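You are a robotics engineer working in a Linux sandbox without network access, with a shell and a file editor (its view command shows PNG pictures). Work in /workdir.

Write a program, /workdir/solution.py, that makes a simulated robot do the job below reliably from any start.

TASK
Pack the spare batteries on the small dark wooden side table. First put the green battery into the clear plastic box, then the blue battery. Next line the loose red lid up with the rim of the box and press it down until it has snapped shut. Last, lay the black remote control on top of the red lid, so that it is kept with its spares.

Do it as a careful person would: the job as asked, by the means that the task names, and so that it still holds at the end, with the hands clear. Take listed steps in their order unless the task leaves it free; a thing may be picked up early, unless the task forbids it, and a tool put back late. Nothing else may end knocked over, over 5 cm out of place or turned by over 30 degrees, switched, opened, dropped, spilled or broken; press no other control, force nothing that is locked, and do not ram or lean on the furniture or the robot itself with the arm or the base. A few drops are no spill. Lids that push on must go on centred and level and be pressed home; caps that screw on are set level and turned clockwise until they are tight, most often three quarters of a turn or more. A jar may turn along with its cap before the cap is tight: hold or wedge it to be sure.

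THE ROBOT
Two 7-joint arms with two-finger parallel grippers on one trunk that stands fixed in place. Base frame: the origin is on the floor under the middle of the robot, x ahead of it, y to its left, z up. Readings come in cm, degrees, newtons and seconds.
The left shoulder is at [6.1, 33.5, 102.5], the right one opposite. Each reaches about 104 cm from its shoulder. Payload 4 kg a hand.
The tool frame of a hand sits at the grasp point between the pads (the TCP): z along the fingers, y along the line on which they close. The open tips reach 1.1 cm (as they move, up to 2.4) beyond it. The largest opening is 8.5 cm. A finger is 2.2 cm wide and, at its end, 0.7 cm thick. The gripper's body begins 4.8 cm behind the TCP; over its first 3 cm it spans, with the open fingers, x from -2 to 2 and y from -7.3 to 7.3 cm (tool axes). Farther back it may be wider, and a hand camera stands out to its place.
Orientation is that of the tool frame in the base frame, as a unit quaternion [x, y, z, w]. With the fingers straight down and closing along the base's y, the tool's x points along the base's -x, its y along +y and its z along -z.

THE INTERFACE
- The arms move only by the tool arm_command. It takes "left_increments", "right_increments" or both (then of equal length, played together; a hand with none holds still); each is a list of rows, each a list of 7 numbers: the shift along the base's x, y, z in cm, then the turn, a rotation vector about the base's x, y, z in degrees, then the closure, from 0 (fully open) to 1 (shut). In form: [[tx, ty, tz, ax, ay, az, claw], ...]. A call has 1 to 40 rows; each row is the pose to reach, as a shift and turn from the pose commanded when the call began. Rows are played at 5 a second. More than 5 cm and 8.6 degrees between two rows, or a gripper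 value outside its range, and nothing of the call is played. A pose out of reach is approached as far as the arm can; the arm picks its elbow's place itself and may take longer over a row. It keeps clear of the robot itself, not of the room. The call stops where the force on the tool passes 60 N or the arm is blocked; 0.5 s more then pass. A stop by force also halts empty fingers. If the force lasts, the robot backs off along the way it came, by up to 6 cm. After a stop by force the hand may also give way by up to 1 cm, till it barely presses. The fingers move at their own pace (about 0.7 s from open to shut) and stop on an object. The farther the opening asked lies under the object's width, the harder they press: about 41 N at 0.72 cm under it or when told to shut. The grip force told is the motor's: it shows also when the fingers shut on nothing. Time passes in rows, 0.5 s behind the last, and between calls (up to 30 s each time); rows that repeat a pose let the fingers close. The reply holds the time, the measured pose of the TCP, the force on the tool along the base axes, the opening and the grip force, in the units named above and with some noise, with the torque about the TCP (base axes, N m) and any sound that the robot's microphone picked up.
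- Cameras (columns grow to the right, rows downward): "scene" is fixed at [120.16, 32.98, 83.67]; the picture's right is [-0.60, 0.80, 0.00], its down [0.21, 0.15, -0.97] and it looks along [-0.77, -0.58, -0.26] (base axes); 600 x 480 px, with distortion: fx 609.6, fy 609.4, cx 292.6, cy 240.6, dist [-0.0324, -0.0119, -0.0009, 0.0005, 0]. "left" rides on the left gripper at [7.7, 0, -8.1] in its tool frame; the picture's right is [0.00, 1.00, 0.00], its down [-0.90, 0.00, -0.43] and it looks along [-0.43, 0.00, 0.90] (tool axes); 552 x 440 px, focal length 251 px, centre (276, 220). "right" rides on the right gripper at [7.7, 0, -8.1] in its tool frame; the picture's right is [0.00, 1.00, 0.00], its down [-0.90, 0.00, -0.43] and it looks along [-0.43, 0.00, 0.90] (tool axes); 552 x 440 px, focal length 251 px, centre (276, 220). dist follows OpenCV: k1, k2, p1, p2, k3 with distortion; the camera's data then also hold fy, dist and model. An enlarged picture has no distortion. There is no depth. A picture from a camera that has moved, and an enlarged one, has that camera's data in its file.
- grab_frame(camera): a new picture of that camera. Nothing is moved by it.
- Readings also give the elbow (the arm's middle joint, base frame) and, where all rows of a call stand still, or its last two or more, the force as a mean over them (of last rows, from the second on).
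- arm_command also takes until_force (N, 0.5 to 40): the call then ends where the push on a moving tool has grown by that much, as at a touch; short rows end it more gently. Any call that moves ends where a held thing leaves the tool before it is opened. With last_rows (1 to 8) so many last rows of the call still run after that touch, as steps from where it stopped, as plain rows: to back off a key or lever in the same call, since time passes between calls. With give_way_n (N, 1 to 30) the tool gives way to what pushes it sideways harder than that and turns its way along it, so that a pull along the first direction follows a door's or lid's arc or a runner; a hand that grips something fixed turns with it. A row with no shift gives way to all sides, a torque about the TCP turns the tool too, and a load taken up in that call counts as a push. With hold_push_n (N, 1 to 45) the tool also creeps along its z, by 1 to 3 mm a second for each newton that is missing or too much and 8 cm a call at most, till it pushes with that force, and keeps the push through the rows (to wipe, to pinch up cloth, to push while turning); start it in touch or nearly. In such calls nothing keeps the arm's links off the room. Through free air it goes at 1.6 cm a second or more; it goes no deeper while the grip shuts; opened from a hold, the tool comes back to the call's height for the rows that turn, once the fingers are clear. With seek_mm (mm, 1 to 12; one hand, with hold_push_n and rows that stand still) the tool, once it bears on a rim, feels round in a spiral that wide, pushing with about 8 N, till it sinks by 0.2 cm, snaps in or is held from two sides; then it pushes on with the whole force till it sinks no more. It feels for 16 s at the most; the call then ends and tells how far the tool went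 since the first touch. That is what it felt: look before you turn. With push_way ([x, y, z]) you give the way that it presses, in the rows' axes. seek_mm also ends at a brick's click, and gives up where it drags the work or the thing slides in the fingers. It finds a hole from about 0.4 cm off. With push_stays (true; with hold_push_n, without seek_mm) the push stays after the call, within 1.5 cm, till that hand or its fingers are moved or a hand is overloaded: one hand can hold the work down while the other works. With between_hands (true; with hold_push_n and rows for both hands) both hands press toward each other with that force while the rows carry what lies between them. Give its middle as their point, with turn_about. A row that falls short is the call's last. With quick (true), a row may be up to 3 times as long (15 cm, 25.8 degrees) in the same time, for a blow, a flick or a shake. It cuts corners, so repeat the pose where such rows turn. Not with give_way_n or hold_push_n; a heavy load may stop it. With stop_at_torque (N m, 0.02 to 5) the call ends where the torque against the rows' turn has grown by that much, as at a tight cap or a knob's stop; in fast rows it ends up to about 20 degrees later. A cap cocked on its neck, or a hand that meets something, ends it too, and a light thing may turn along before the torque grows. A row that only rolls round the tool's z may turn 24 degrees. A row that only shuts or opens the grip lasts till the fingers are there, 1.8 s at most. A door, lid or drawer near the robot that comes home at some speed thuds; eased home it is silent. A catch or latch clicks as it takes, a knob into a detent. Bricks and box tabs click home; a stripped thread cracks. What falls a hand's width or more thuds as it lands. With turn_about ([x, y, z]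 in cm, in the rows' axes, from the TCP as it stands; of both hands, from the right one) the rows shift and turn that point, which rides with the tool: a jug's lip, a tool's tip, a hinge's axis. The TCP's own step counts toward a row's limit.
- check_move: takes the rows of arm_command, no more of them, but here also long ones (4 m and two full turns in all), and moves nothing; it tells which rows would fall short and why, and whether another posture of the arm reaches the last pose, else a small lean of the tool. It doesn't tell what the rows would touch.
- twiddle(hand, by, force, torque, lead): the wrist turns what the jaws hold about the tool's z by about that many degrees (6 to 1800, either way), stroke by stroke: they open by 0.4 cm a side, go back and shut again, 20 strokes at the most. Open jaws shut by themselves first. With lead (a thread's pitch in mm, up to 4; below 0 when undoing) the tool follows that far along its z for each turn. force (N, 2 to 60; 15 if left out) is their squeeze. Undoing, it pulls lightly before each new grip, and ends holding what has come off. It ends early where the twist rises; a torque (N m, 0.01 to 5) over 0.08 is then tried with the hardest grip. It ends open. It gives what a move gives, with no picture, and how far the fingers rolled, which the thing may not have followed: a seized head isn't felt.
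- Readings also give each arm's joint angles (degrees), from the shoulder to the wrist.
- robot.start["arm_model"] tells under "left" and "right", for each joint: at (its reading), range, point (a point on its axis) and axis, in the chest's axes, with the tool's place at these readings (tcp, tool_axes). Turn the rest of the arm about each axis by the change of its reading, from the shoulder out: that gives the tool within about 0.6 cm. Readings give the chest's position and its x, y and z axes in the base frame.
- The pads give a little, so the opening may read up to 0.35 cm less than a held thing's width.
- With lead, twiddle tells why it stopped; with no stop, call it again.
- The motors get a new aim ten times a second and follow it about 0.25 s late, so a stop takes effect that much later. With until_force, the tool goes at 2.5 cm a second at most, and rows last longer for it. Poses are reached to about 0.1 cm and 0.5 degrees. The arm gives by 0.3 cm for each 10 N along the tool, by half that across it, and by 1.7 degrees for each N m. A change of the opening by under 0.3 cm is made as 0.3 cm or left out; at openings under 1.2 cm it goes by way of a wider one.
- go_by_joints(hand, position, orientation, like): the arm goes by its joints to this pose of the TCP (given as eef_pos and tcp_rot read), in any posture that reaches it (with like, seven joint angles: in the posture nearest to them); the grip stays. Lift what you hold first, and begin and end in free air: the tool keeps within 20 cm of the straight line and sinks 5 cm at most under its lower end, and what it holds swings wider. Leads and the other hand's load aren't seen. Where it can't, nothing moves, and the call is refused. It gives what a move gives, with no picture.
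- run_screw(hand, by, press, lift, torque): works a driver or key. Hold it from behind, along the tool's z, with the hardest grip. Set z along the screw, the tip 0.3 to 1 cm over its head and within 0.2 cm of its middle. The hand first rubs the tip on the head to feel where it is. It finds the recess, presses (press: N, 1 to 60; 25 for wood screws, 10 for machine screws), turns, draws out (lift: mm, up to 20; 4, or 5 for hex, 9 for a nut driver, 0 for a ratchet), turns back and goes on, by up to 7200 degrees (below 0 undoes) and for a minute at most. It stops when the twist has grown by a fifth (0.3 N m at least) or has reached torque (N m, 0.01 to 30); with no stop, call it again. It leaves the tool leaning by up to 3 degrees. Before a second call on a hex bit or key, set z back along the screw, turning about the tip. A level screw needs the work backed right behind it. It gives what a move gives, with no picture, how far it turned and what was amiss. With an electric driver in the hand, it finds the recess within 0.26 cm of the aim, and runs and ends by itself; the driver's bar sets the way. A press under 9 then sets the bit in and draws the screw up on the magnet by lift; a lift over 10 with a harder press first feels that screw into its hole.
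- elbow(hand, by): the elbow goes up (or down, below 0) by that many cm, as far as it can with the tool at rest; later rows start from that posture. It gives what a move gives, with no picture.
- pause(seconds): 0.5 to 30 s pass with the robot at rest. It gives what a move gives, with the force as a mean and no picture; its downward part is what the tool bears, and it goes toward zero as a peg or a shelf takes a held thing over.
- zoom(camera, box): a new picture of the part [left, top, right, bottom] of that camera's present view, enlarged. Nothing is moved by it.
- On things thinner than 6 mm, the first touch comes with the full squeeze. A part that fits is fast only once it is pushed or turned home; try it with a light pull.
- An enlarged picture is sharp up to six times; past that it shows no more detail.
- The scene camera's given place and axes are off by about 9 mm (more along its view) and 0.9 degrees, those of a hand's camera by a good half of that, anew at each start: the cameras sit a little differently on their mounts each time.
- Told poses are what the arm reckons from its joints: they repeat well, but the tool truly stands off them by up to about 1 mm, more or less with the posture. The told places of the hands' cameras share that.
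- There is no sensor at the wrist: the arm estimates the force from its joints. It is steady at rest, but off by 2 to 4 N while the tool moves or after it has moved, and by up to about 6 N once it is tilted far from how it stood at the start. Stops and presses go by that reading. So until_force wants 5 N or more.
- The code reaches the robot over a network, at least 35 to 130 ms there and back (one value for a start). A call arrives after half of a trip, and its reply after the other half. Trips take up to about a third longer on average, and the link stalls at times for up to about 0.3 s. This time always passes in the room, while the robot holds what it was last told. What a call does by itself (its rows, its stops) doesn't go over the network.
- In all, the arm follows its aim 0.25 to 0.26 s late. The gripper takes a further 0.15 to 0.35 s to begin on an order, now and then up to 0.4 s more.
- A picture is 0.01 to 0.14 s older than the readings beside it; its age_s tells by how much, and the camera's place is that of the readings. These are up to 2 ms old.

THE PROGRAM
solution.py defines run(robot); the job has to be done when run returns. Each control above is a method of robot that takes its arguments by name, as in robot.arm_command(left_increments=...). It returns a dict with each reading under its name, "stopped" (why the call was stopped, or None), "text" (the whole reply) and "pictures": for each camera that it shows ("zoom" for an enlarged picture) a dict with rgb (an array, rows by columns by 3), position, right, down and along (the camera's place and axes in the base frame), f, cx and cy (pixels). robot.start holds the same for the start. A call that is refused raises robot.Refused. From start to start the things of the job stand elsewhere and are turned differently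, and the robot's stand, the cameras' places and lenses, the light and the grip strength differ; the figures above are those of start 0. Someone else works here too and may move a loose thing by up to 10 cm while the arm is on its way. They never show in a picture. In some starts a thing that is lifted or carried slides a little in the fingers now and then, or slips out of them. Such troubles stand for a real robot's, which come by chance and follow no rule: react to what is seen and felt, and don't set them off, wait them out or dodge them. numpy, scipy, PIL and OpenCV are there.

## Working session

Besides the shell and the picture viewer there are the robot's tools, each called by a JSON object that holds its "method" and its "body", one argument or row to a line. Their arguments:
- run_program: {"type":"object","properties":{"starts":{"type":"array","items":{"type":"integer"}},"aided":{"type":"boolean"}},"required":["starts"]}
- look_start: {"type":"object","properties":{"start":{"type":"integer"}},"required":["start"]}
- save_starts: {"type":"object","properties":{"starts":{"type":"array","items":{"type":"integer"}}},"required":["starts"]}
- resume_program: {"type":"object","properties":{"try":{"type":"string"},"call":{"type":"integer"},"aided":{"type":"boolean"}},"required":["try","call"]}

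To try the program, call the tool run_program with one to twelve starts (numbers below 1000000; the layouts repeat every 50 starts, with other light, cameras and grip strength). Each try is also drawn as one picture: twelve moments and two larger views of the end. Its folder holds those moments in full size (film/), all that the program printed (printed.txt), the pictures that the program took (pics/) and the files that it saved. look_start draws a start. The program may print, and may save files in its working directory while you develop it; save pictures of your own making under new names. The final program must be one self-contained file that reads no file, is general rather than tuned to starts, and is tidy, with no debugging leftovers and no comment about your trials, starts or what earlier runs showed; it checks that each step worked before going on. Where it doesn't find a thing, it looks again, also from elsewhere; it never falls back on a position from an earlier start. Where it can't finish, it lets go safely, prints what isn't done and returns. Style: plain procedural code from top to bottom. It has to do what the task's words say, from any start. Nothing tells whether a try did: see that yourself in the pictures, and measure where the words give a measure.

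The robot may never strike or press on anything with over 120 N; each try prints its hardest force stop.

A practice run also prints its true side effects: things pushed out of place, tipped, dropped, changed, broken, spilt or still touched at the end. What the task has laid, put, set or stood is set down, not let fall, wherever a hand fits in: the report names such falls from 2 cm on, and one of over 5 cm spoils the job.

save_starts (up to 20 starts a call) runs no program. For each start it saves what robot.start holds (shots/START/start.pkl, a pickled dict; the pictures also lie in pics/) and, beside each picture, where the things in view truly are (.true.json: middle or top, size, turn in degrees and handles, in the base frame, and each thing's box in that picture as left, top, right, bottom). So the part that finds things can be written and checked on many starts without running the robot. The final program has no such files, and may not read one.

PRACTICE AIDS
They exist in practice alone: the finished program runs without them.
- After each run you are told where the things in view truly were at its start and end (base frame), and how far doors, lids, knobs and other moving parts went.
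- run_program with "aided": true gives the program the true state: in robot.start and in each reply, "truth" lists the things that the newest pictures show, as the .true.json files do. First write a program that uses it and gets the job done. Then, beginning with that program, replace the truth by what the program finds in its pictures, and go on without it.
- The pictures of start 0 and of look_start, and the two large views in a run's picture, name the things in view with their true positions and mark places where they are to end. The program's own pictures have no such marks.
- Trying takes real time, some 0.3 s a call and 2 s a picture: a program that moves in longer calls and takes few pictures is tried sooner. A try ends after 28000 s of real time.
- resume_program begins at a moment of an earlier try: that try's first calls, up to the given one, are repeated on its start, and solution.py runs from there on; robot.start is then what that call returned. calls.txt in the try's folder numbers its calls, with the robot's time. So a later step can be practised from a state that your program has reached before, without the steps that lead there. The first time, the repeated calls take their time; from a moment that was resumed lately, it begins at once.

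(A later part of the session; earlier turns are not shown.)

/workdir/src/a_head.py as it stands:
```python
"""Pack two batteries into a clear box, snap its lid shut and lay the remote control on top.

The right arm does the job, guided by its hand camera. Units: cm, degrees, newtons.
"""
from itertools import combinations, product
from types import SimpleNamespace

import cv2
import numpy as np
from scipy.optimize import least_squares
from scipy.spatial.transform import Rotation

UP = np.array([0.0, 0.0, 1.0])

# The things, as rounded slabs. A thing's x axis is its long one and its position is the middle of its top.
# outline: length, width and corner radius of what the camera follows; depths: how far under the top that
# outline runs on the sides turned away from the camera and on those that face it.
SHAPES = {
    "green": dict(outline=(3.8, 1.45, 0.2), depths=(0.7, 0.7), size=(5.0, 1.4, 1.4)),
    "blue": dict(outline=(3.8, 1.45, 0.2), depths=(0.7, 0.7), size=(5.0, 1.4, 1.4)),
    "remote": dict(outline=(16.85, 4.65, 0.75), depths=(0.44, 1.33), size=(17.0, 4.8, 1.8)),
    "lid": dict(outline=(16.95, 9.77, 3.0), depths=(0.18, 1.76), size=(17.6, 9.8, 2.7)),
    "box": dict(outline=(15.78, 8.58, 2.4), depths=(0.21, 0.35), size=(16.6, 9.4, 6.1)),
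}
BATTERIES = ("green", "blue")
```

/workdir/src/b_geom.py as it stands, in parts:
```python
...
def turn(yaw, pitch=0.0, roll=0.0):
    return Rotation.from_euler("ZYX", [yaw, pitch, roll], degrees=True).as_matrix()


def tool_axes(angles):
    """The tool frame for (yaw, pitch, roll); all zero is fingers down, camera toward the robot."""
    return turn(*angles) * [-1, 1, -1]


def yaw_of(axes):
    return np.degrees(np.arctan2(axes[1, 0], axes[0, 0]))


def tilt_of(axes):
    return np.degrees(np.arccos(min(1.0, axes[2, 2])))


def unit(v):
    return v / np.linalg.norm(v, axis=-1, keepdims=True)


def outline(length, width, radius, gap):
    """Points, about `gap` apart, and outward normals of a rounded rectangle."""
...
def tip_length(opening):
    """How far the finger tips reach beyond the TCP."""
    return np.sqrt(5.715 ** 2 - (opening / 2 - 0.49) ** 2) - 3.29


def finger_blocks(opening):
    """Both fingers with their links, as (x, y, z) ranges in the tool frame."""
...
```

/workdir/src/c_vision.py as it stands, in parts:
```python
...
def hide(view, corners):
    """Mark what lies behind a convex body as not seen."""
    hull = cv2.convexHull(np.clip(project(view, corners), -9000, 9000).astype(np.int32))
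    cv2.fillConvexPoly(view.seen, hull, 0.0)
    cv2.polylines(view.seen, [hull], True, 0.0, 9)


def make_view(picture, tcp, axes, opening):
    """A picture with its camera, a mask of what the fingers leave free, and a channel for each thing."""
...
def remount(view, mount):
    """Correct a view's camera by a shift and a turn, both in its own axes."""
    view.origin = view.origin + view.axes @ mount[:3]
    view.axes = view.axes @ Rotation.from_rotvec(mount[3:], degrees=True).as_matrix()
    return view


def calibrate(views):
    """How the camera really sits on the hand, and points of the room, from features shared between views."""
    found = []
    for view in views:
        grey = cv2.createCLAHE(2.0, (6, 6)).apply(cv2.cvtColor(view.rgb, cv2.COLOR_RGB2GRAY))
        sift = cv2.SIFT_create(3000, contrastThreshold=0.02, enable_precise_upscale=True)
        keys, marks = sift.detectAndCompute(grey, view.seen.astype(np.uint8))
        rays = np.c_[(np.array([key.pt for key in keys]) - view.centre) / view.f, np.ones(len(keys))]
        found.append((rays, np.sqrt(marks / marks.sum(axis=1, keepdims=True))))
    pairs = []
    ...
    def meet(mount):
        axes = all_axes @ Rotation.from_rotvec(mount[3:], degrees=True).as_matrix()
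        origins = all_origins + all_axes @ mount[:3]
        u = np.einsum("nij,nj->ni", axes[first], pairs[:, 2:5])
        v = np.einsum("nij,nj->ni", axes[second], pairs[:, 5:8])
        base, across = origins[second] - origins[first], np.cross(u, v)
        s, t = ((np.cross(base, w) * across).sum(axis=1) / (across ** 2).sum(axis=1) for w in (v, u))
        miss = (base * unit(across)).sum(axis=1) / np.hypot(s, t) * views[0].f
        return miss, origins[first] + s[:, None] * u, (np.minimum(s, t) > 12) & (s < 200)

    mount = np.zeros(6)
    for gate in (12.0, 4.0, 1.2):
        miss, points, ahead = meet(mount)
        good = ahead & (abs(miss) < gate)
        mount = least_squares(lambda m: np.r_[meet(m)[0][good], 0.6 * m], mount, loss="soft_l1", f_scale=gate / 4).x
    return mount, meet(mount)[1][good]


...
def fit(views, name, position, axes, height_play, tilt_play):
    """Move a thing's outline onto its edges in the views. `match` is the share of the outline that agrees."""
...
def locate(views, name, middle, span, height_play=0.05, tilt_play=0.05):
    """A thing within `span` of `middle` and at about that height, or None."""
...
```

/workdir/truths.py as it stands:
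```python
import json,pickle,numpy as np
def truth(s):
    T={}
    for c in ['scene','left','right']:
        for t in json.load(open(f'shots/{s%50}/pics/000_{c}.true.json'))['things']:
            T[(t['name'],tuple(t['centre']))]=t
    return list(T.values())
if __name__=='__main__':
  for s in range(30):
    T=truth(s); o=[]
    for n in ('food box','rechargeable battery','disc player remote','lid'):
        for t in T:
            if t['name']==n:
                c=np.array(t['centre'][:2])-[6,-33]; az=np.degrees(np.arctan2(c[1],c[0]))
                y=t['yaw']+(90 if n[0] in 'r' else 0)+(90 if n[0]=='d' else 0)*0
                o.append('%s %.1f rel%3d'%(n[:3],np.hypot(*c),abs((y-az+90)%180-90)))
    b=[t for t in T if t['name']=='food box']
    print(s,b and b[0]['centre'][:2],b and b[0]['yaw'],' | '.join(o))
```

View /workdir/pics/b.png

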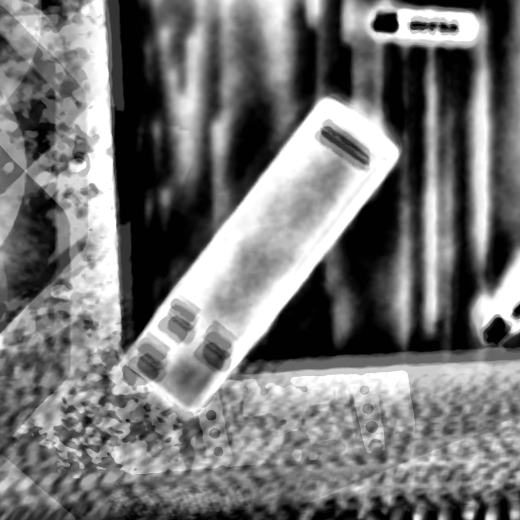

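```bash
cd /workdir && cat > src/d_motion.py <<'E'


# ---------------------------------------------------------------- the arm

def note(job, reply):
    """Keep the readings of a reply."""
    job.reply, job.width = reply, reply["right_width"]
    job.tcp, job.axes = np.array(reply["right_eef_pos"]), Rotation.from_quat(reply["right_tcp_rot"]).as_matrix()
    return reply


def posture(position, axes):
    """The joint angles, elbow up, that bring the tool to a pose; None if it is out of reach."""
    wrist = position - HAND * axes[:, 2] - SHOULDER
    span = np.linalg.norm(wrist)
    if not 30 < span < WRIST_REACH:
        return None
    elbow = np.arccos((span ** 2 - UPPER_ARM ** 2 - FOREARM ** 2) / (2 * UPPER_ARM * FOREARM))
    lift = np.arccos(wrist[2] / span) - np.arctan2(FOREARM * np.sin(elbow), UPPER_ARM + FOREARM * np.cos(elbow))
    swing, lift, elbow = np.degrees([np.arctan2(wrist[1], wrist[0]), lift, elbow])
    a, b, c = Rotation.from_matrix(turn(swing, lift + elbow).T @ axes * [-1, -1, 1]).as_euler("ZYZ", degrees=True)
    return np.array([swing, lift, 0.0, elbow, -a, b, -c])


def strain(position, axes):
    """A cost that grows as a pose nears the limits of the arm and is infinite beyond them."""
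    joints = posture(position, axes)
    if joints is None or abs(joints[4]) > 90 or not 14 < joints[5] < 110 or abs(joints[6]) > 155:
        return np.inf
    return (max(0, 32 - joints[3]) + max(0, 24 - joints[5]) + max(0, abs(joints[6]) - 140)) / 10


def as_key(position, axes, wrist_roll):
    """A pose as x, y, z, yaw, pitch and roll, with the yaw counted on as far as the wrist has rolled."""
    angles = Rotation.from_matrix(axes * [-1, 1, -1]).as_euler("ZYX", degrees=True)
    near = 180 + np.degrees(np.arctan2(*(position - SHOULDER)[1::-1])) + wrist_roll
    angles[0] += 360 * round((near - angles[0]) / 360)
    return np.r_[position, angles]


def present_key(job):
    return as_key(job.tcp, job.axes, job.reply["right_joint angles"][6])


def target_key(job, position, axes):
    joints = posture(position, axes)
    return as_key(position, axes, job.reply["right_joint angles"][6] if joints is None else joints[6])


def closure(job):
    return float(np.clip(1 - job.opening / WIDEST, 0, 1))


def follow(job, keys, step=3.5, turn_step=8.0, **options):
    """Move the tool along straight lines through keys. True if the call was stopped on the way."""
    path = [present_key(job)]
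    for key in keys:
        way = key - path[-1]
        count = int(np.ceil(max(np.linalg.norm(way[:3]) / step, np.linalg.norm(way[3:]) / turn_step, 1)))
        path += list(np.linspace(path[-1], key, count + 1)[1:])
    while len(path) > 1:
        start, rows = path[0], []
        while len(path) > 1 and len(rows) < 40 and abs(path[1][3] - start[3]) < 140:
            path.pop(0)
            swing = Rotation.from_matrix(turn(*path[0][3:]) @ turn(*start[3:]).T).as_rotvec(degrees=True)
            rows.append([*(path[0] - start)[:3].tolist(), *swing.tolist(), closure(job)])
        if note(job, job.robot.arm_command(right_increments=rows, **options))["stopped"]:
            return True
    return False


def move(job, position, axes=None, **options):
    return follow(job, [target_key(job, position, job.axes if axes is None else axes)], **options)


def settle(job, position, axes):
    """Move to a pose nearby and take out what is left of the error."""
    for _ in range(3):
        move(job, position, axes, step=1.0)
        if np.linalg.norm(job.tcp - position) < 0.05:
            break


def set_fingers(job, opening):
    job.opening = opening
    note(job, job.robot.arm_command(right_increments=[[0, 0, 0, 0, 0, 0, closure(job)]]))


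def travel(job, position, axes):
    """Go to a pose, over the top of everything on the table unless it is close by."""
    start, end = present_key(job), target_key(job, position, axes)
    keys = [end]
    if np.linalg.norm((end - start)[:2]) > 2.5 or np.linalg.norm((end - start)[3:]) > 15:
        level = job.table + TRAVEL_HEIGHT
        keys = [np.r_[key[:2], level, key[3:]] for key in (start, end) if key[2] < level - 0.3]
        keys += [end]
    follow(job, keys, step=2.0 if job.held else 3.5, turn_step=6.0 if job.held else 8.0)


def lower(job, depth, step=0.15):
    """Go straight down, by `depth` at most, until the tool touches something. True if it did."""
    return move(job, job.tcp - depth * UP, step=step, until_force=5.5)


def holds(job):
    """Whether the thing that was taken is still between the fingers."""
    if job.held and job.width < (job.opening + job.held.width) / 2:
        job.things[job.held.name].position = held_pose(job)[0] * [1, 1, 0] + lying_top(job, job.held.name) * UP
        job.held = None
    return job.held is not None


def held_pose(job):
    return job.tcp + job.axes @ job.held.position, job.axes @ job.held.axes


def lying_top(job, name):
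    """The height of a thing's top when it stands on the table."""
    return job.table + SHAPES[name]["size"][2]


def let_go(job, play):
    """Open the fingers by `play` and raise the hand clear."""
    thing = job.things[job.held.name]
    thing.position, thing.axes = held_pose(job)
    opening, job.held = job.held.width + play, None
    set_fingers(job, opening)
    rise(job)


def rise(job):
    move(job, np.r_[job.tcp[:2], max(job.tcp[2] + 1, job.table + TRAVEL_HEIGHT)], step=1.5)
E
cat > src/e_plan.py <<'E'


# ---------------------------------------------------------------- choosing poses

def obstacles(job, but=()):
    """Points on the sides of the things, and on the inner wall of the box."""
    points = []
    for name, thing in job.things.items():
        if name in but:
            continue
        length, width, height = SHAPES[name]["size"]
        radius = SHAPES[name]["outline"][2]
        rings = [(0.0, depth) for depth in np.arange(0, height, 1.6)]
        if name == "box":
            rings += [(1.2, 0.0), (1.7, 3.0), (2.2, 5.2)]
        for shrink, depth in rings:
            ring = outline(length - shrink, width - shrink, radius - shrink / 3, 0.7)[0]
            points.append(thing.position + (ring - depth * UP) @ thing.axes.T)
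    return np.vstack(points)


def clearance(points, position, axes, blocks):
    """The least distance between points and blocks, which are given as ranges in the frame at a pose."""
    blocks = np.array(blocks)
    beyond = abs(((points - position) @ axes)[:, None] - blocks.mean(axis=2)) - np.ptp(blocks, axis=2) / 2
    return (np.linalg.norm(np.maximum(beyond, 0), axis=2) + np.minimum(beyond.max(axis=2), 0)).min()


def crowding(points, position, axes, blocks, room=0.9):
    return 12 * max(0.0, room - clearance(points, position, axes, blocks)) ** 2


def turning(job, position, axes):
    """A small cost for turning the hand from how it stands."""
    return abs(target_key(job, position, axes) - present_key(job))[3:].sum() / 200


def cheapest(options, plan_for):
    """Options are (cost, choices); plan_for makes a plan of the choices, or None, with its further cost."""
    best = None
    for cost, choices in sorted(options, key=lambda option: option[0]):
        if best and cost >= best.cost:
            break
        plan = plan_for(*choices)
        if plan and cost + plan.cost < (best.cost if best else np.inf):
            plan.cost += cost
            best = plan
    return best


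def hand_plan(job, points, position, axes, hover, opening):
    """A pose of the hand, reached from a `hover` position, with the cost of getting there; None if out of reach."""
    cost = max(strain(position, axes), strain(hover, axes))
    if cost == np.inf:
        return None
    cost += turning(job, position, axes)
    cost += sum(crowding(points, at, axes, finger_blocks(opening) + HAND_BLOCKS) for at in (position, hover))
    return SimpleNamespace(position=position, axes=axes, hover=hover, opening=opening, cost=cost)


def tip_drop(axes, opening):
    """How far the lowest corner of the finger tips lies under the TCP."""
    return abs(axes[2]) @ [1.1, opening / 2 + 0.7, tip_length(opening)]


def plan_view_pose(job, aim, distance, shift):
    """A pose from which the camera looks down on `aim`, `shift` to the side of it."""
    def plan_for(yaw, pitch):
        axes = tool_axes((yaw, pitch, 0))
        position = aim - axes @ (distance * SIGHT + CAMERA + [0, shift, 0])
        return SimpleNamespace(position=position, axes=axes, cost=strain(position, axes))

    yaw = present_key(job)[3]
    return cheapest([(abs(swing) / 40 + (20 - pitch) / 12, (yaw + swing, pitch))
                     for swing in range(-180, 180, 20) for pitch in (20, 10, 0, -10)], plan_for)


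def plan_grip(job, name):
    """How to take a battery, across or by its ends, or the remote, across its middle."""
    thing, points = job.things[name], obstacles(job, but=[name])
    length, width, height = SHAPES[name]["size"]
    battery = name in BATTERIES

    def plan_for(by_ends, yaw, skew, pitch, roll):
        span = length if by_ends else width
        opening = span + (1.4 if battery else 2.0) + abs(skew) / 40
        axes = tool_axes((yaw_of(thing.axes) + 90 * by_ends + yaw + skew, pitch, roll))
        gap = 0.15 if battery else 0.35
        above = max(tip_drop(axes, opening), tip_drop(axes, span)) + gap - height / 2
        # Leaning fingers hold with the lower corners of their pads.
        aside = np.clip(pitch / 55, -0.75, 0.75) * battery
        middle = np.array([-aside, 0.0, (above + aside * axes[2, 0]) / -axes[2, 2]])
        position = thing.position - height / 2 * UP - axes @ middle
        plan = hand_plan(job, points, position, axes, position - 5.5 * axes[:, 2], opening)
        if plan:
            lying = turn(90) if by_ends else turn(0, pitch).T * [[-1], [1], [-1]]
            lying = lying * [1, -1, -1] if by_ends else lying
            plan.gap = gap + max(0.0, tip_drop(axes, span) - tip_drop(axes, opening))
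            plan.held = SimpleNamespace(name=name, width=span, axes=lying, position=middle + height / 2 * lying[:, 2])
        return plan

    if battery:
        choices = product((False, True), (0, 180), (0, -10, 10, -20, 20), range(-45, 46, 5), (0, -4, 4, -8, 8))
        choices = [c for c in choices if not (c[0] and (c[2] or abs(c[4]) > 4))]
    else:
        choices = product([False], (0, 180), [0], range(-20, 21, 5), (0, -3, 3, -6, 6))
    return cheapest([(1.5 * c[0] + (c[2] / 15) ** 2 + (c[3] / 25) ** 2 + (c[4] / 7) ** 2, c) for c in choices], plan_for)


def plan_setting_down(job, points, middle, axes, floor, play):
    """The hand's pose that rests the held thing's middle at a place, on a floor of that height."""
    held = job.held
    size = np.array(SHAPES[held.name]["size"])
    lying, offset = axes @ held.axes, axes @ (held.position - size[2] / 2 * held.axes[:, 2])
    if held.name in BATTERIES:
        drop = abs(lying[2, 0]) * size[0] / 2 + np.sqrt(1 - lying[2, 0] ** 2) * size[2] / 2
    else:
        drop = abs(lying[2]) @ size / 2
    drop = max(drop - offset[2], tip_drop(axes, held.width + play))
    position = np.r_[(middle - offset)[:2], floor + drop]
    hover = np.r_[position[:2], max(job.table + TRAVEL_HEIGHT, position[2] + 3)]
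    plan = hand_plan(job, points, position, axes, hover, held.width + play)
    if plan:
        plan.cost += 3 * (position[2] + offset[2] - floor - size[2] / 2) ** 2
        plan.cost += crowding(points, position + offset, lying, [np.c_[-size, size] / 2], room=0.6)
    return plan


def plan_into_box(job):
    """Where and how to lay the held battery on the floor of the box."""
    box, points = job.things["box"], obstacles(job, but=[job.held.name])
    points = points[np.linalg.norm(points - box.position, axis=1) < 16]

    def plan_for(x, y, yaw, skew, pitch, roll):
        axes = tool_axes((yaw_of(box.axes) + yaw + skew, pitch, roll))
        return plan_setting_down(job, points, box.position + box.axes @ [x, y, 0], axes, job.table + BOX_FLOOR, 0.7)

    # The first battery goes to one side, to leave room for the second.
    aside = 1.4 if job.held.name == BATTERIES[0] else 0.0
    choices = product(np.arange(-2.25, 2.3, 0.75), np.arange(-1.8, 1.9, 0.6), (90, 270), (0, -20, 20),
                      range(-24, 25, 8), (0, -7, 7, -14, 14))
    return cheapest([(abs(np.hypot(c[0], c[1]) - aside) * 0.6 + (c[3] / 20) ** 2 + (c[4] / 20) ** 2 + (c[5] / 12) ** 2, c)
                     for c in choices], plan_for)


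def plan_onto_lid(job):
    """How to lay the held remote along the middle of the lid."""
    lid, points = job.things["lid"], obstacles(job, but=["remote", "lid", "box"])

    def plan_for(yaw, skew, pitch, roll):
        axes = tool_axes((yaw_of(lid.axes) + yaw + skew, pitch, roll))
        return plan_setting_down(job, points, lid.position, axes, lid.position[2], 1.4)

    choices = product((0, 180), (0, -8, 8), range(-20, 21, 5), range(-15, 16, 3))
    return cheapest([((c[1] / 8) ** 2 + (c[3] / 12) ** 2, c) for c in choices], plan_for)


def plan_fingertips(job, spot, points, closing=None, most=25):
    """The most upright way to bring the tips of the shut fingers to a spot."""
    def plan_for(yaw, pitch, roll):
        axes = tool_axes((yaw, pitch, roll))
        position = np.r_[(spot - tip_length(0) * axes[:, 2])[:2], spot[2] + tip_drop(axes, 0)]
        return hand_plan(job, points, position, axes, np.r_[position[:2], max(position[2] + 3, lying_top(job, "box") + 4)], 0.0)

    yaws = present_key(job)[3] + np.arange(-180, 180, 15) if closing is None else (closing + 90, closing - 90)
    leans = range(-most, most + 1, 5)
    return cheapest([((pitch / 12) ** 2 + (roll / 9) ** 2, (yaw, pitch, roll))
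                     for yaw, pitch, roll in product(yaws, leans, leans)], plan_for)


def seating_pose(box, held, across, height, tilt, along=0.0):
    """The hand's pose that holds the lid over the box, tilted about the lower edge of its pinched side.

    The box's axes are taken with y pointing away from that side; `across`, `along` and `height` are the
    offsets of that edge from the rim.
    """
    lid_axes = box.axes @ turn(0, 0, tilt)
    edge = box.position + box.axes @ [along, SKIRT_EDGE[1] + across, height]
    axes = lid_axes @ held.axes.T
    return edge - lid_axes @ SKIRT_EDGE - axes @ held.position, axes


def seating_path(box, held):
    """Sight the rim beside the lid; hook the near edge down outside it; push it against the rim; level out."""
    toward_camera = np.sign(held.axes[0, 0])
    return [seating_pose(box, held, *stage) for stage in ((2.2, 2.2, 7, -2.0 * toward_camera), (-0.7, 1.0, 7),
                                                          (-0.7, -0.28, 7), (0.2, -0.28, 7), (0.5, -0.55, 1.5))]


def turned_round(thing, yaw):
    return SimpleNamespace(name=thing.name, position=thing.position, axes=thing.axes @ turn(yaw))


def plan_pinch(job, box):
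    """Which long side of the lid to pinch, and which way round to bring it onto a box."""
    points = obstacles(job, but=["lid"] + ["box"] * lid_is_over_box(job))

    def plan_for(side, yaw, way_round):
        lid, seat, grip = turned_round(job.things["lid"], side), turned_round(box, way_round), tool_axes((yaw, 0, 0))
        position, axes = lid.position + lid.axes @ PINCH, lid.axes @ grip
        plan = hand_plan(job, points, position, axes, position + 5 * UP, 2.2)
        if plan:
            plan.held = SimpleNamespace(name="lid", width=1.2, axes=grip.T, position=grip.T @ -(PINCH - [0, 0.25, 0]))
            path = seating_path(seat, plan.held)
            plan.cost += max(strain(*pose) for pose in path)
            plan.cost += abs(target_key(job, *path[0]) - target_key(job, position, axes))[3] / 90
            plan.side, plan.inward = side, seat.axes[:, 1]
        return plan

    return cheapest([(0.0, choices) for choices in product((0, 180), repeat=3)], plan_for)


def lid_is_over_box(job):
    return np.linalg.norm((job.things["lid"].position - job.things["box"].position)[:2]) < 6
E
cat >> src/a_head.py <<'E'
BOX_FLOOR = 0.3                            # above the table
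LID_RECESS = 0.42                          # the lid's middle lies this far under its top
LID_SEATED = 0.8                           # the top of a seated lid, above the rim of the box
PINCH = np.array([0.0, -4.05, 2.04])       # the TCP astride the lid's raised border, in the lid's frame
SKIRT_EDGE = np.array([0.0, -4.65, -1.71])  # the lower edge of the lid on that side

# The right arm and its hand.
SHOULDER = np.array([6.0, -33.0, 102.5])
UPPER_ARM, FOREARM, HAND, WRIST_REACH = 42.07, 31.44, 30.95, 72.0
WIDEST = 8.53
CAMERA, SIGHT = np.array([7.7, 0.0, -8.1]), np.array([-0.43, 0.0, 0.903])
HAND_BLOCKS = [((-3.8, 3.8), (-3.8, 3.8), (-25, -9)), ((-5.8, 9.5), (-1.4, 1.4), (-12, -8.5)),
               ((-3.8, 7.8), (-4.7, 4.7), (-16.5, -14))]
LEFT_HAND_PARKED = np.array([38.0, 30.0, 93.0])

WORK_AREA = np.array([66.0, -11.0, 47.0])  # where the camera starts looking for the things
TRAVEL_HEIGHT = 12.4                       # of the TCP above the table
TRIES = 6


class Unfinished(Exception):
    """The job can't be carried on."""
E
cat > src/f_steps.py <<'E'


# ---------------------------------------------------------------- looking

def snapshot(job):
    picture = job.robot.grab_frame(camera="right")["pictures"]["right"]
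    return remount(make_view(picture, job.tcp, job.axes, job.width), job.mount)


def hide_held(job, view):
    length, width, height = SHAPES[job.held.name]["size"]
    ring = outline(length, width, SHAPES[job.held.name]["outline"][2], 0.7)[0]
    position, axes = held_pose(job)
    hide(view, position + np.vstack([ring, ring - min(height, 1.8) * UP]) @ axes.T)
    return view


def view_from(job, position, axes):
    if not job.held:
        job.opening = WIDEST
    travel(job, position, axes)
    return hide_held(job, snapshot(job)) if holds(job) else snapshot(job)


def survey_poses(aim):
    """Poses from which the camera sees the table from all round."""
    for distance, angles in ((44, (180, 10, 0)), (37, (115, -8, -8)), (35, (180, 15, 0)), (37, (245, -3, 10)),
                             (30, (195, 3, -12))):
        axes = tool_axes(angles)
        yield aim - axes @ (distance * np.array([-0.233, 0.0, 0.972]) + CAMERA), axes


def survey(job, aim):
    return [view_from(job, *pose) for pose in survey_poses(aim) if posture(*pose) is not None]


def look_over(job, aim):
    """Two views of a place from above."""
    plans = (plan_view_pose(job, aim, 26, shift) for shift in (-4.5, 4.5))
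    return [view_from(job, plan.position, plan.axes) for plan in plans if plan]


def recognise(job, views, name, middle, span):
    """Find a thing near a place: at the height given, on the table, or on top of something else."""
    best, lying = None, lying_top(job, name)
    for height in [middle[2]] + [h for h in lying + np.array([0, 2.5, 5, 7]) if abs(h - middle[2]) > 1]:
        thing = locate(views, name, np.r_[middle[:2], height], span, 0.5, 8.0 if name == "lid" else 0.05)
        if thing and (best is None or thing.match > best.match + 0.05):
            best = thing
        if name == "box" or (best and best.match > 0.75):
            break
    return best


def find(job, name):
    """Look for a thing where it was last seen, then from all round, then farther afield."""
    last = job.things[name].position
    views = look_over(job, last)
    thing = recognise(job, views, name, last, 14) if views else None
    for shift in ((0, 0, 0), (4, 10, 0), (4, -10, 0)):
        if thing is None:
            views = survey(job, job.middle + shift)
            thing = recognise(job, views, name, np.r_[job.middle[:2], last[2]], 32)
    if thing is None:
        raise Unfinished(f"I can't find the {TITLES[name]}")
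    job.things[name] = thing
    if name != "box" and not lid_is_over_box(job):
        job.things["box"] = locate(views, "box", job.things["box"].position, 12) or job.things["box"]
    return thing


def first_look(job):
    """Clear the left arm away, learn how the camera sits, and find the table and everything on it."""
    way = LEFT_HAND_PARKED - job.reply["left_eef_pos"]
    shifts = np.linspace(0, way, int(np.linalg.norm(way) / 4) + 2)[1:]
    note(job, job.robot.arm_command(left_increments=[[*shift.tolist(), 0, 0, 0, 0] for shift in shifts]))
    position, axes = next(survey_poses(WORK_AREA))
    note(job, job.robot.go_by_joints(hand="right", position=position.tolist(), like=posture(position, axes).tolist(),
                                     orientation=Rotation.from_matrix(axes).as_quat().tolist()))
    views = survey(job, WORK_AREA)
    job.mount = calibrate(views)
    views = [remount(view, job.mount) for view in views]
    for shift in ((0, 0, 0), (4, 10, 0), (4, -10, 0)):
        if any(shift):
            views = survey(job, job.middle + shift)
        for rise_by in (0, -3, 3, -6, 6):
            if "lid" not in job.things and (lid := locate(views, "lid", WORK_AREA + (2.7 + rise_by) * UP, 32, 3, 8)):
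                job.things["lid"], job.table = lid, lid.position[2] - SHAPES["lid"]["size"][2]
        for name in SHAPES:
            middle = np.r_[WORK_AREA[:2], lying_top(job, name)]
            if name not in job.things and (thing := locate(views, name, middle, 32, 1.0)):
                job.things[name] = thing
                if name == "box":
                    job.table = thing.position[2] - SHAPES["box"]["size"][2]
        if len(job.things) == len(SHAPES):
            job.middle = np.r_[np.mean([thing.position[:2] for thing in job.things.values()], axis=0), job.table]
            return
    raise Unfinished("I can't find the " + ", ".join(TITLES[name] for name in SHAPES if name not in job.things))


def approach(job, name, planner):
    """Bring the hand to where a plan begins, and fit the plan to where a thing is seen from there.

    Gives None if what the hand carried was lost on the way.
    """
    loaded = job.held is not None
    for _ in range(TRIES):
        plan, before = planner(job), job.things[name]
        if plan is None:
            raise Unfinished(f"the {TITLES[name]} is out of reach")
        if not loaded:
            job.opening = plan.opening
        travel(job, plan.hover, plan.axes)
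        if loaded and not holds(job):
            return None
        view = hide_held(job, snapshot(job)) if loaded else snapshot(job)
        seen = locate([view], name, before.position, 5, tilt_play=3.0 if name == "lid" else 0.05)
        if seen is None:
            find(job, name)
            if loaded and not holds(job):
                return None
            continue
        swing = (yaw_of(seen.axes) - yaw_of(before.axes) + 90) % 180 - 90
        job.things[name] = SimpleNamespace(name=name, position=seen.position, axes=turn(swing) @ before.axes)
        shift = (seen.position - before.position) * [1, 1, 0]
        if np.linalg.norm(shift) < 1.2 and abs(swing) < 8:
            carry = lambda point: before.position + shift + turn(swing) @ (point - before.position)
            plan.position, plan.hover, plan.axes = carry(plan.position), carry(plan.hover), turn(swing) @ plan.axes
            return plan
    raise Unfinished(f"I can't get a steady sight of the {TITLES[name]}")


# ---------------------------------------------------------------- taking and setting down

def descend(job, plan, above, beyond):
    """From the hover, feel the way down to a plan's pose and on to a touch. True if that came where expected."""
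    move(job, plan.hover, plan.axes)
    if not move(job, plan.position + above * UP, plan.axes, step=0.5, until_force=7):
        lower(job, above + beyond)
    return job.tcp[2] < plan.position[2] + above - 0.15


def take(job, name):
    """Pick up a battery or the remote. True if it is in the hand."""
    plan = approach(job, name, lambda job: plan_grip(job, name))
    if descend(job, plan, 0.7, 1.2):
        move(job, job.tcp + plan.gap * UP)
        set_fingers(job, plan.held.width - 0.8)
        if abs(job.width - plan.held.width) < 0.4:
            job.held = plan.held
        else:
            set_fingers(job, plan.opening)
    move(job, job.tcp + plan.hover - plan.position, step=1.0)
    return holds(job)


def put(job, onto, planner):
    """Set the held thing down in the box or on the lid, unless it is lost on the way."""
    for _ in range(TRIES):
        plan = approach(job, onto, planner)
        if plan is None:
            return
        down = descend(job, plan, 1.6 if onto == "box" else 0.9, 1.2)
        if not holds(job):
            return rise(job)
        if down:
            return let_go(job, plan.opening - job.held.width)
        rise(job)
    raise Unfinished(f"something keeps the {TITLES[job.held.name]} from going down")


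def lies_in_box(job, name):
    box = job.things["box"]
    x, y, z = (job.things[name].position - box.position) @ box.axes
    return abs(x) < 7.3 and abs(y) < 3.7 and z < -2.0


def pack_battery(job, name):
    for _ in range(TRIES):
        if take(job, name):
            put(job, "box", plan_into_box)
        find(job, name)
        if lies_in_box(job, name):
            return
    raise Unfinished(f"the {TITLES[name]} doesn't stay in the fingers")


# ---------------------------------------------------------------- the lid

def draw_box_nearer(job):
    """If the lid can't be brought level onto the box where it stands, slide the box a little toward the robot."""
    for _ in range(3):
        box = job.things["box"]
        nearer = lambda by: SimpleNamespace(name="box", position=box.position - [by, 0, 0], axes=box.axes)
        if plan_pinch(job, nearer(-0.3)):
            return
        by = next((by for by in np.arange(1.0, 6.0, 0.5) if plan_pinch(job, nearer(by - 0.8))), None)
        if by is None:
            return

        def planner(job):
            box, points = job.things["box"], obstacles(job)
            spots = [box.position + box.axes @ [x, y, BOX_FLOOR - 6.1] for x in (-3, -1.5, 0, 1.5, 3) for y in (-1.5, 0, 1.5)]
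            plans = [plan_fingertips(job, spot, points, yaw_of(box.axes)) for spot in spots]
            return min(filter(None, plans), key=lambda plan: plan.cost, default=None)

        if descend(job, approach(job, "box", planner), 0.7, 0.8):
            move(job, job.tcp - [by, 0, 0.15], step=0.4)
            job.things["box"].position = job.things["box"].position - [by, 0, 0]
        rise(job)
        find(job, "box")


def flatten(lid):
    """Take small tilts of the lid, along it and across it, for level."""
    yaw, *tilts = Rotation.from_matrix(lid.axes).as_euler("ZYX", degrees=True)
    lid.axes = turn(yaw, *(tilt if abs(tilt) > 2 else 0.0 for tilt in tilts))


def pinch_lid(job):
    """Take the lid by its raised border, at the middle of a long side. Gives the plan if it is in the hand."""
    def touch_plan(job):
        flatten(job.things["lid"])
        plan, lid = plan_pinch(job, job.things["box"]), job.things["lid"]
        if plan:
            plan.position = lid.position + (tip_length(0) - LID_RECESS) * lid.axes[:, 2]
            plan.hover, plan.opening = plan.position + 4 * UP, 0.0
        return plan

    plan = approach(job, "lid", touch_plan)
    touched = descend(job, plan, 0.7, 1.0)
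    lid = job.things["lid"]
    lid.position = lid.position + (job.tcp[2] - plan.position[2]) * UP
    if not touched or job.tcp[2] < plan.position[2] - 0.8:
        return rise(job)
    move(job, plan.hover, step=1.0)
    floor = lid.position[2]
    plan = approach(job, "lid", lambda job: plan_pinch(job, job.things["box"]))
    plan.position[2] += floor - job.things["lid"].position[2]
    move(job, plan.hover, plan.axes)
    if move(job, plan.position + 0.3 * UP, plan.axes, step=0.5, until_force=7):
        return rise(job)
    settle(job, plan.position, plan.axes)
    set_fingers(job, 0.9)
    if 1.05 < job.width < 1.5:
        job.held = plan.held
    else:
        set_fingers(job, plan.opening)
    rise(job)
    return plan if holds(job) else None


def facing(box, inward):
    return turned_round(box, 0 if box.axes[:, 1] @ inward > 0 else 180)


def seat_lid(job, inward):
    """Line the held lid up with the rim, by a view that shows both, and lay it on."""
    for _ in range(TRIES):
        before = facing(job.things["box"], inward)
        travel(job, *seating_path(before, job.held)[0])
        if not holds(job):
            return
        view = snapshot(job)
        lid = fit([view], "lid", *held_pose(job), 0.3, 3.0)
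        if lid.match > 0.55:
            job.held.position, job.held.axes = (lid.position - job.tcp) @ job.axes, job.axes.T @ lid.axes
        box = locate([hide_held(job, view)], "box", before.position, 4)
        if box is None:
            find(job, "box")
            if not holds(job):
                return
            continue
        box.position[2], box.axes = before.position[2], turn(yaw_of(box.axes))
        job.things["box"] = box
        if np.linalg.norm(box.position - before.position) < 1.0:
            break
    else:
        raise Unfinished("I can't get a steady sight of the box")
    _, over, hooked, against, level = seating_path(facing(box, inward), job.held)
    move(job, over[0] + 1.2 * UP, over[1], step=1.0)
    settle(job, *over)
    for pose, options in ((hooked, dict(step=0.25, until_force=5)), (against, dict(step=0.2)),
                          (level, dict(step=0.15, turn_step=1.0, until_force=5))):
        if holds(job):
            move(job, *pose, **options)
    if holds(job):
        let_go(job, 0.6)
    else:
        rise(job)


def lid_is_seated(job):
    lid = job.things["lid"]
    return (lid_is_over_box(job) and tilt_of(lid.axes) < 2.5
            and abs(lid.position[2] - lying_top(job, "box") - LID_SEATED) < 0.45)


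def lid_is_caught(job):
    """Whether the lid is nearly on, with one side or end still resting on top of the rim."""
    lid, box = job.things["lid"], job.things["box"]
    return (2.5 <= tilt_of(lid.axes) < 14 and np.linalg.norm((lid.position - box.position)[:2]) < 2.2
            and abs(lid.axes[:, 0] @ box.axes[:, 0]) > 0.99)


def nudge_lid(job):
    """Push the low side of a caught lid inward, so that its high side drops over the rim."""
    lid = job.things["lid"]
    slope = lid.axes[2, :2] * SHAPES["lid"]["size"][:2]
    axis = int(np.argmax(abs(slope)))
    inward = unit(np.sign(slope[axis]) * lid.axes[:, axis] * [1, 1, 0])
    spot = lid.position - inward * (SHAPES["lid"]["size"][axis] / 2 + 1.3)
    spot[2] = lying_top(job, "box") - 0.6
    plan = plan_fingertips(job, spot, obstacles(job, but=["lid", "box"]), np.degrees(np.arctan2(inward[1], inward[0])))
    if plan is None:
        return
    job.opening = 0.0
    travel(job, plan.hover + UP, plan.axes)
    if not move(job, plan.position, plan.axes, step=0.5, until_force=6):
        move(job, plan.position + 1.3 * inward, plan.axes, step=0.15)
        move(job, plan.position + 0.5 * UP, plan.axes)
    rise(job)


def put_lid_on(job):
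    draw_box_nearer(job)
    find(job, "lid")
    for _ in range(TRIES):
        if plan := pinch_lid(job):
            seat_lid(job, plan.inward)
        find(job, "lid")
        for _ in range(2):
            if lid_is_caught(job):
                nudge_lid(job)
                find(job, "lid")
        if lid_is_seated(job):
            job.things["box"].position[:2] = job.things["lid"].position[:2]
            return
    raise Unfinished("the lid doesn't go onto the rim")


def heard_snap(job):
    return any(line.startswith("heard") and ("snap" in line or "click" in line) for line in job.reply["text"].split("\n"))


def snap_lid(job):
    """Press the lid home. It is shut if it snapped without springing back, or if it has stayed lower."""
    for along in (0.0, 0.0, -4.5, 4.5, 0.0):
        def planner(job):
            lid = job.things["lid"]
            return plan_fingertips(job, lid.position + lid.axes @ [along, 0, -LID_RECESS], obstacles(job, but=["lid", "box"]))

        plan = approach(job, "lid", planner)
        if descend(job, plan, 0.7, 0.6):
            loose = job.tcp[2]
            note(job, job.robot.arm_command(right_increments=[[0, 0, 0, 0, 0, 0, 1]] * 15, hold_push_n=45, push_way=[0, 0, -1]))
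            snapped = heard_snap(job)
            note(job, job.robot.arm_command(right_increments=[[0, 0, 0.4 * i, 0, 0, 0, 1] for i in range(1, 11)]))
            snapped = snapped and not heard_snap(job)
            move(job, np.r_[job.tcp[:2], loose + 0.6], step=1.0)
            snapped = snapped and not heard_snap(job)
            lower(job, 1.2)
            sunk = loose - job.tcp[2]
            if sunk > 0.08 or (snapped and sunk > 0.02):
                return rise(job)
        rise(job)
    raise Unfinished("the lid doesn't snap shut")


# ---------------------------------------------------------------- the job

def lay_remote(job):
    find(job, "remote")
    for _ in range(TRIES):
        if take(job, "remote"):
            put(job, "lid", plan_onto_lid)
        remote, lid = find(job, "remote"), job.things["lid"]
        x, y, z = (remote.position - lid.position) @ lid.axes
        if abs(x) < 2.5 and abs(y) < 1.8 and abs(z - 1.6) < 0.9:
            return
    raise Unfinished("the remote doesn't stay on the lid")


def leave_safely(job):
    """Set down what the hand still holds, on whatever is under it, and raise the hand."""
    if holds(job):
        lower(job, job.tcp[2] - job.table, step=0.5)
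        let_go(job, 1.0)
    else:
        rise(job)


def run(robot):
    job = SimpleNamespace(robot=robot, things={}, held=None, opening=WIDEST, mount=np.zeros(6),
                          table=WORK_AREA[2], middle=WORK_AREA)
    note(job, robot.start)
    steps = [("find the things", first_look),
             ("put the green battery into the box", lambda job: pack_battery(job, "green")),
             ("put the blue battery into the box", lambda job: pack_battery(job, "blue")),
             ("put the lid on the box", put_lid_on),
             ("press the lid shut", snap_lid),
             ("lay the remote on the lid", lay_remote)]
    for done, (_, step) in enumerate(steps):
        try:
            step(job)
        except (Unfinished, robot.Refused) as reason:
            print(f"Stopped: {reason}. Not done: {'; '.join(title for title, _ in steps[done:])}.")
            leave_safely(job)
            return
    print("Done: both batteries are in the shut box and the remote lies on its lid.")
E
python - <<'E'
p='/workdir/src/a_head.py'; s=open(p).read()
s=s.replace('BATTERIES = ("green", "blue")\n','''BATTERIES = ("green", "blue")
TITLES = {"green": "green battery", "blue": "blue battery", "remote": "remote", "lid": "lid", "box": "box"}
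''')
s=s.replace('size=(16.6, 9.4, 6.1)','size=(16.4, 9.2, 6.1)')
open(p,'w').write(s)
p='/workdir/src/c_vision.py'; s=open(p).read()
s=s.replace("How the camera really sits on the hand, and points of the room, from features shared between views.","How the camera really sits on the hand, from features of the room that are shared between views.")
s=s.replace("return miss, origins[first] + s[:, None] * u, (np.minimum","return miss, (np.minimum").replace("miss, points, ahead = meet","miss, ahead = meet").replace("return mount, meet(mount)[1][good]","return mount")
open(p,'w').write(s)
E
cat > dev_tail.py <<'E'


# ================= development only
import pickle as _pickle, time as _time, traceback as _tb
np.set_printoptions(suppress=True, precision=2, linewidth=250)
_D = SimpleNamespace(truth={}, depth=0, job=None, views=[], t=0.0)
def _log(*a):
    with open('log.txt', 'a') as f: print('%6.1f' % _D.t, ' ' * _D.depth + ' '.join(str(x) for x in a), file=f)
def _truth(T):
    bs = [t for t in T if t['name'] == 'rechargeable battery']
    for t in T:
        c = np.array(t['centre'], float)
        if t['name'] == 'food box': _D.truth['box'] = (c + [0, 0, 3.1], t['yaw'], t['tilt'])
        if t['name'] == 'lid': _D.truth['lid'] = (c + [0, 0, .85], t['yaw'], t['tilt'])
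        if t['name'] == 'disc player remote': _D.truth['remote'] = (c + [0, 0, .9], t['yaw'] + 90, t['tilt'])
    _D.truth['bats'] = [(np.array(t['centre']) + [0, 0, .7], t['yaw'] + 90, t['tilt']) for t in bs]
def _err(th):
    if th is None: return 'None'
    o = '%s %s yaw %.1f tilt %.1f m %.2f' % (th.name, th.position, yaw_of(th.axes), tilt_of(th.axes), getattr(th, 'match', -1))
    t = _D.truth.get(th.name) if th.name not in BATTERIES else min(_D.truth.get('bats', []), key=lambda b: np.linalg.norm(b[0] - th.position), default=None)
    if t: o += ' ERR %s %.1f (tilt %s)' % (th.position - t[0], (yaw_of(th.axes) - t[1] + 90) % 180 - 90, t[2])
    return o
class _Robot:
    def __init__(s, r): s.r = r; s.start = r.start; s.Refused = r.Refused
    def __getattr__(s, n):
        def call(**k):
            r = getattr(s.r, n)(**k)
            if r.get('truth'): _truth(r['truth'])
            if 'right_eef_pos' in r:
                _D.t = r['time']
                ex = [l[:110] for l in r['text'].split('\n') if not l.startswith(('left_', 'right_', 'chest', 'time'))]
                a = Rotation.from_matrix(Rotation.from_quat(r['right_tcp_rot']).as_matrix() * [-1, 1, -1]).as_euler('ZYX', degrees=True).round(1)
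                ex = [e.replace('(right hand): the force on the tool changed by as much as was asked', 'TOUCH')[:90] for e in ex]
                _log('.', len(k.get('right_increments', [])), np.array(r['right_eef_pos']), a, 'F', r['right_contact_force'], 'w', r['right_width'], 'j', np.array(r['right_joint angles']).round().astype(int)[2:], *ex)
            elif 'pictures' in r and _D.job:
                j = _D.job; _D.views.append(dict(t=_D.t, pic=r['pictures']['right'], tcp=j.tcp, axes=j.axes, width=j.width, mount=j.mount, truth=dict(_D.truth), held=_pickle.loads(_pickle.dumps(j.held)), things=_pickle.loads(_pickle.dumps(j.things))))
            return r
        return call
def _wrap(n, show=None, enter=True):
    f = globals()[n]
    def g(*a, **k):
        if enter: _log('>', n, *[x for x in a if isinstance(x, str)])
        _D.depth += 1; t = _time.process_time()
        try: r = f(*a, **k)
        finally: _D.depth -= 1
        if show: _log('<', n, show(r), '(%.1fs)' % (_time.process_time() - t))
        return r
    globals()[n] = g
def _plan(p):
    if p is None: return 'None'
    return 'cost %.2f %s %s open %.1f' % (p.cost, p.position, Rotation.from_matrix(p.axes * [-1, 1, -1]).as_euler('ZYX', degrees=True).round(0), p.opening)
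for _n in ('find', 'take', 'put', 'survey', 'draw_box_nearer', 'pinch_lid', 'seat_lid', 'nudge_lid', 'snap_lid', 'lay_remote', 'pack_battery', 'put_lid_on', 'leave_safely'): _wrap(_n)
for _n in ('plan_grip', 'plan_into_box', 'plan_onto_lid', 'plan_pinch'): _wrap(_n, _plan, False)
_wrap('locate', _err, False); _wrap('calibrate', str, False)
_note = note
def note(job, reply):
    _D.job = job; return _note(job, reply)
_run = run
def run(robot):
    if robot.start.get('truth'): _truth(robot.start['truth'])
    try: _run(_Robot(robot))
    except Exception: _log(_tb.format_exc()); print('CRASH')
    _log('end', _D.truth)
    _pickle.dump(_D.views, open('views.pkl', 'wb'))
E
cat > build.sh <<'E'
#!/bin/bash
cd /workdir; cat src/[a-f]_*.py > solution.py; [ "$1" = final ] || cat dev_tail.py >> solution.py; python -m py_compile solution.py && wc -l solution.py
E
chmod +x build.sh; ./build.sh
cat > pt.py <<'E'
import time,sys,glob
exec(''.join(open(f).read() for f in sorted(glob.glob('/workdir/src/[a-f]_*.py'))))
from truths import truth
np.set_printoptions(suppress=True,precision=2,linewidth=200)
def mk(s):
    T=truth(s); job=SimpleNamespace(things={},held=None,table=47.,opening=8.5)
    job.tcp=np.array([64,-15,70.]); job.axes=tool_axes((190,0,0)); job.reply={'right_joint angles':[0]*7}
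    bs=sorted([t for t in T if t['name']=='rechargeable battery'],key=lambda t:-t['centre'][1])
    def add(n,t,z,dy): job.things[n]=SimpleNamespace(name=n,position=np.array([*t['centre'][:2],z]),axes=turn(t['yaw']+dy))
    for n,t in zip(BATTERIES,bs): add(n,t,48.4,90)
    for t in T:
        if t['name']=='food box': add('box',t,53.1,0)
        if t['name']=='lid': add('lid',t,49.7,0)
        if t['name']=='disc player remote': add('remote',t,48.8,90)
    return job
def sh(p): return 'None' if p is None else '%.1f%s'%(p.cost,Rotation.from_matrix(p.axes*[-1,1,-1]).as_euler('ZYX',degrees=True).round().astype(int))
def at(job,p): job.tcp,job.axes=p.position,p.axes; job.reply={'right_joint angles':posture(p.position,p.axes)}
if __name__=='__main__':
  for s in eval(sys.argv[1]):
    job=mk(s); o=[]; t=time.time()
    for n in BATTERIES:
        p=plan_grip(job,n); at(job,p); job.held=p.held
        c=clearance(obstacles(job,[n]),p.position,p.axes,finger_blocks(p.opening)+HAND_BLOCKS)
        q=plan_into_box(job); at(job,q); c2=clearance(obstacles(job,[n]),q.position,q.axes,finger_blocks(q.opening)+HAND_BLOCKS)
        job.things[n].position,job.things[n].axes=held_pose(job); job.things[n].position[2]=48.7;job.things[n].axes=turn(yaw_of(job.things[n].axes))
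        o.append('%s %s c%.1f > %s c%.1f %s'%('E' if p.held.width>2 else 'A',sh(p),c,sh(q),c2,((job.things[n].position-job.things['box'].position)@job.things['box'].axes)[:2].round(1))); job.held=None
    box=job.things['box']; by=0
    while not (p:=plan_pinch(job,box)) and by<8: box.position=box.position-[.5,0,0]; by+=.5
    o.append('lid %s by %.1f'%(sh(p),by))
    job.things['lid']=SimpleNamespace(name='lid',position=box.position+[0,0,.7],axes=box.axes)
    p=plan_grip(job,'remote'); at(job,p); job.held=p.held; o.append('rem %s > %s'%(sh(p),sh(plan_onto_lid(job))))
    print(s,' | '.join(o),'%.1fs'%(time.time()-t))
E
nproc; python pt.py "range(30)"
```

```text
1118 solution.py
2Traceback (most recent call last):
  File "/workdir/pt.py", line 28, in <module>
    while not (p:=plan_pinch(job,box)) and by<8: box.position=box.position-[.5,0,0]; by+=.5
                  ~~~~~~~~~~^^^^^^^^^
  File "<string>", line 626, in plan_pinch
TypeError: can't multiply sequence by non-int of type 'numpy.bool'
```

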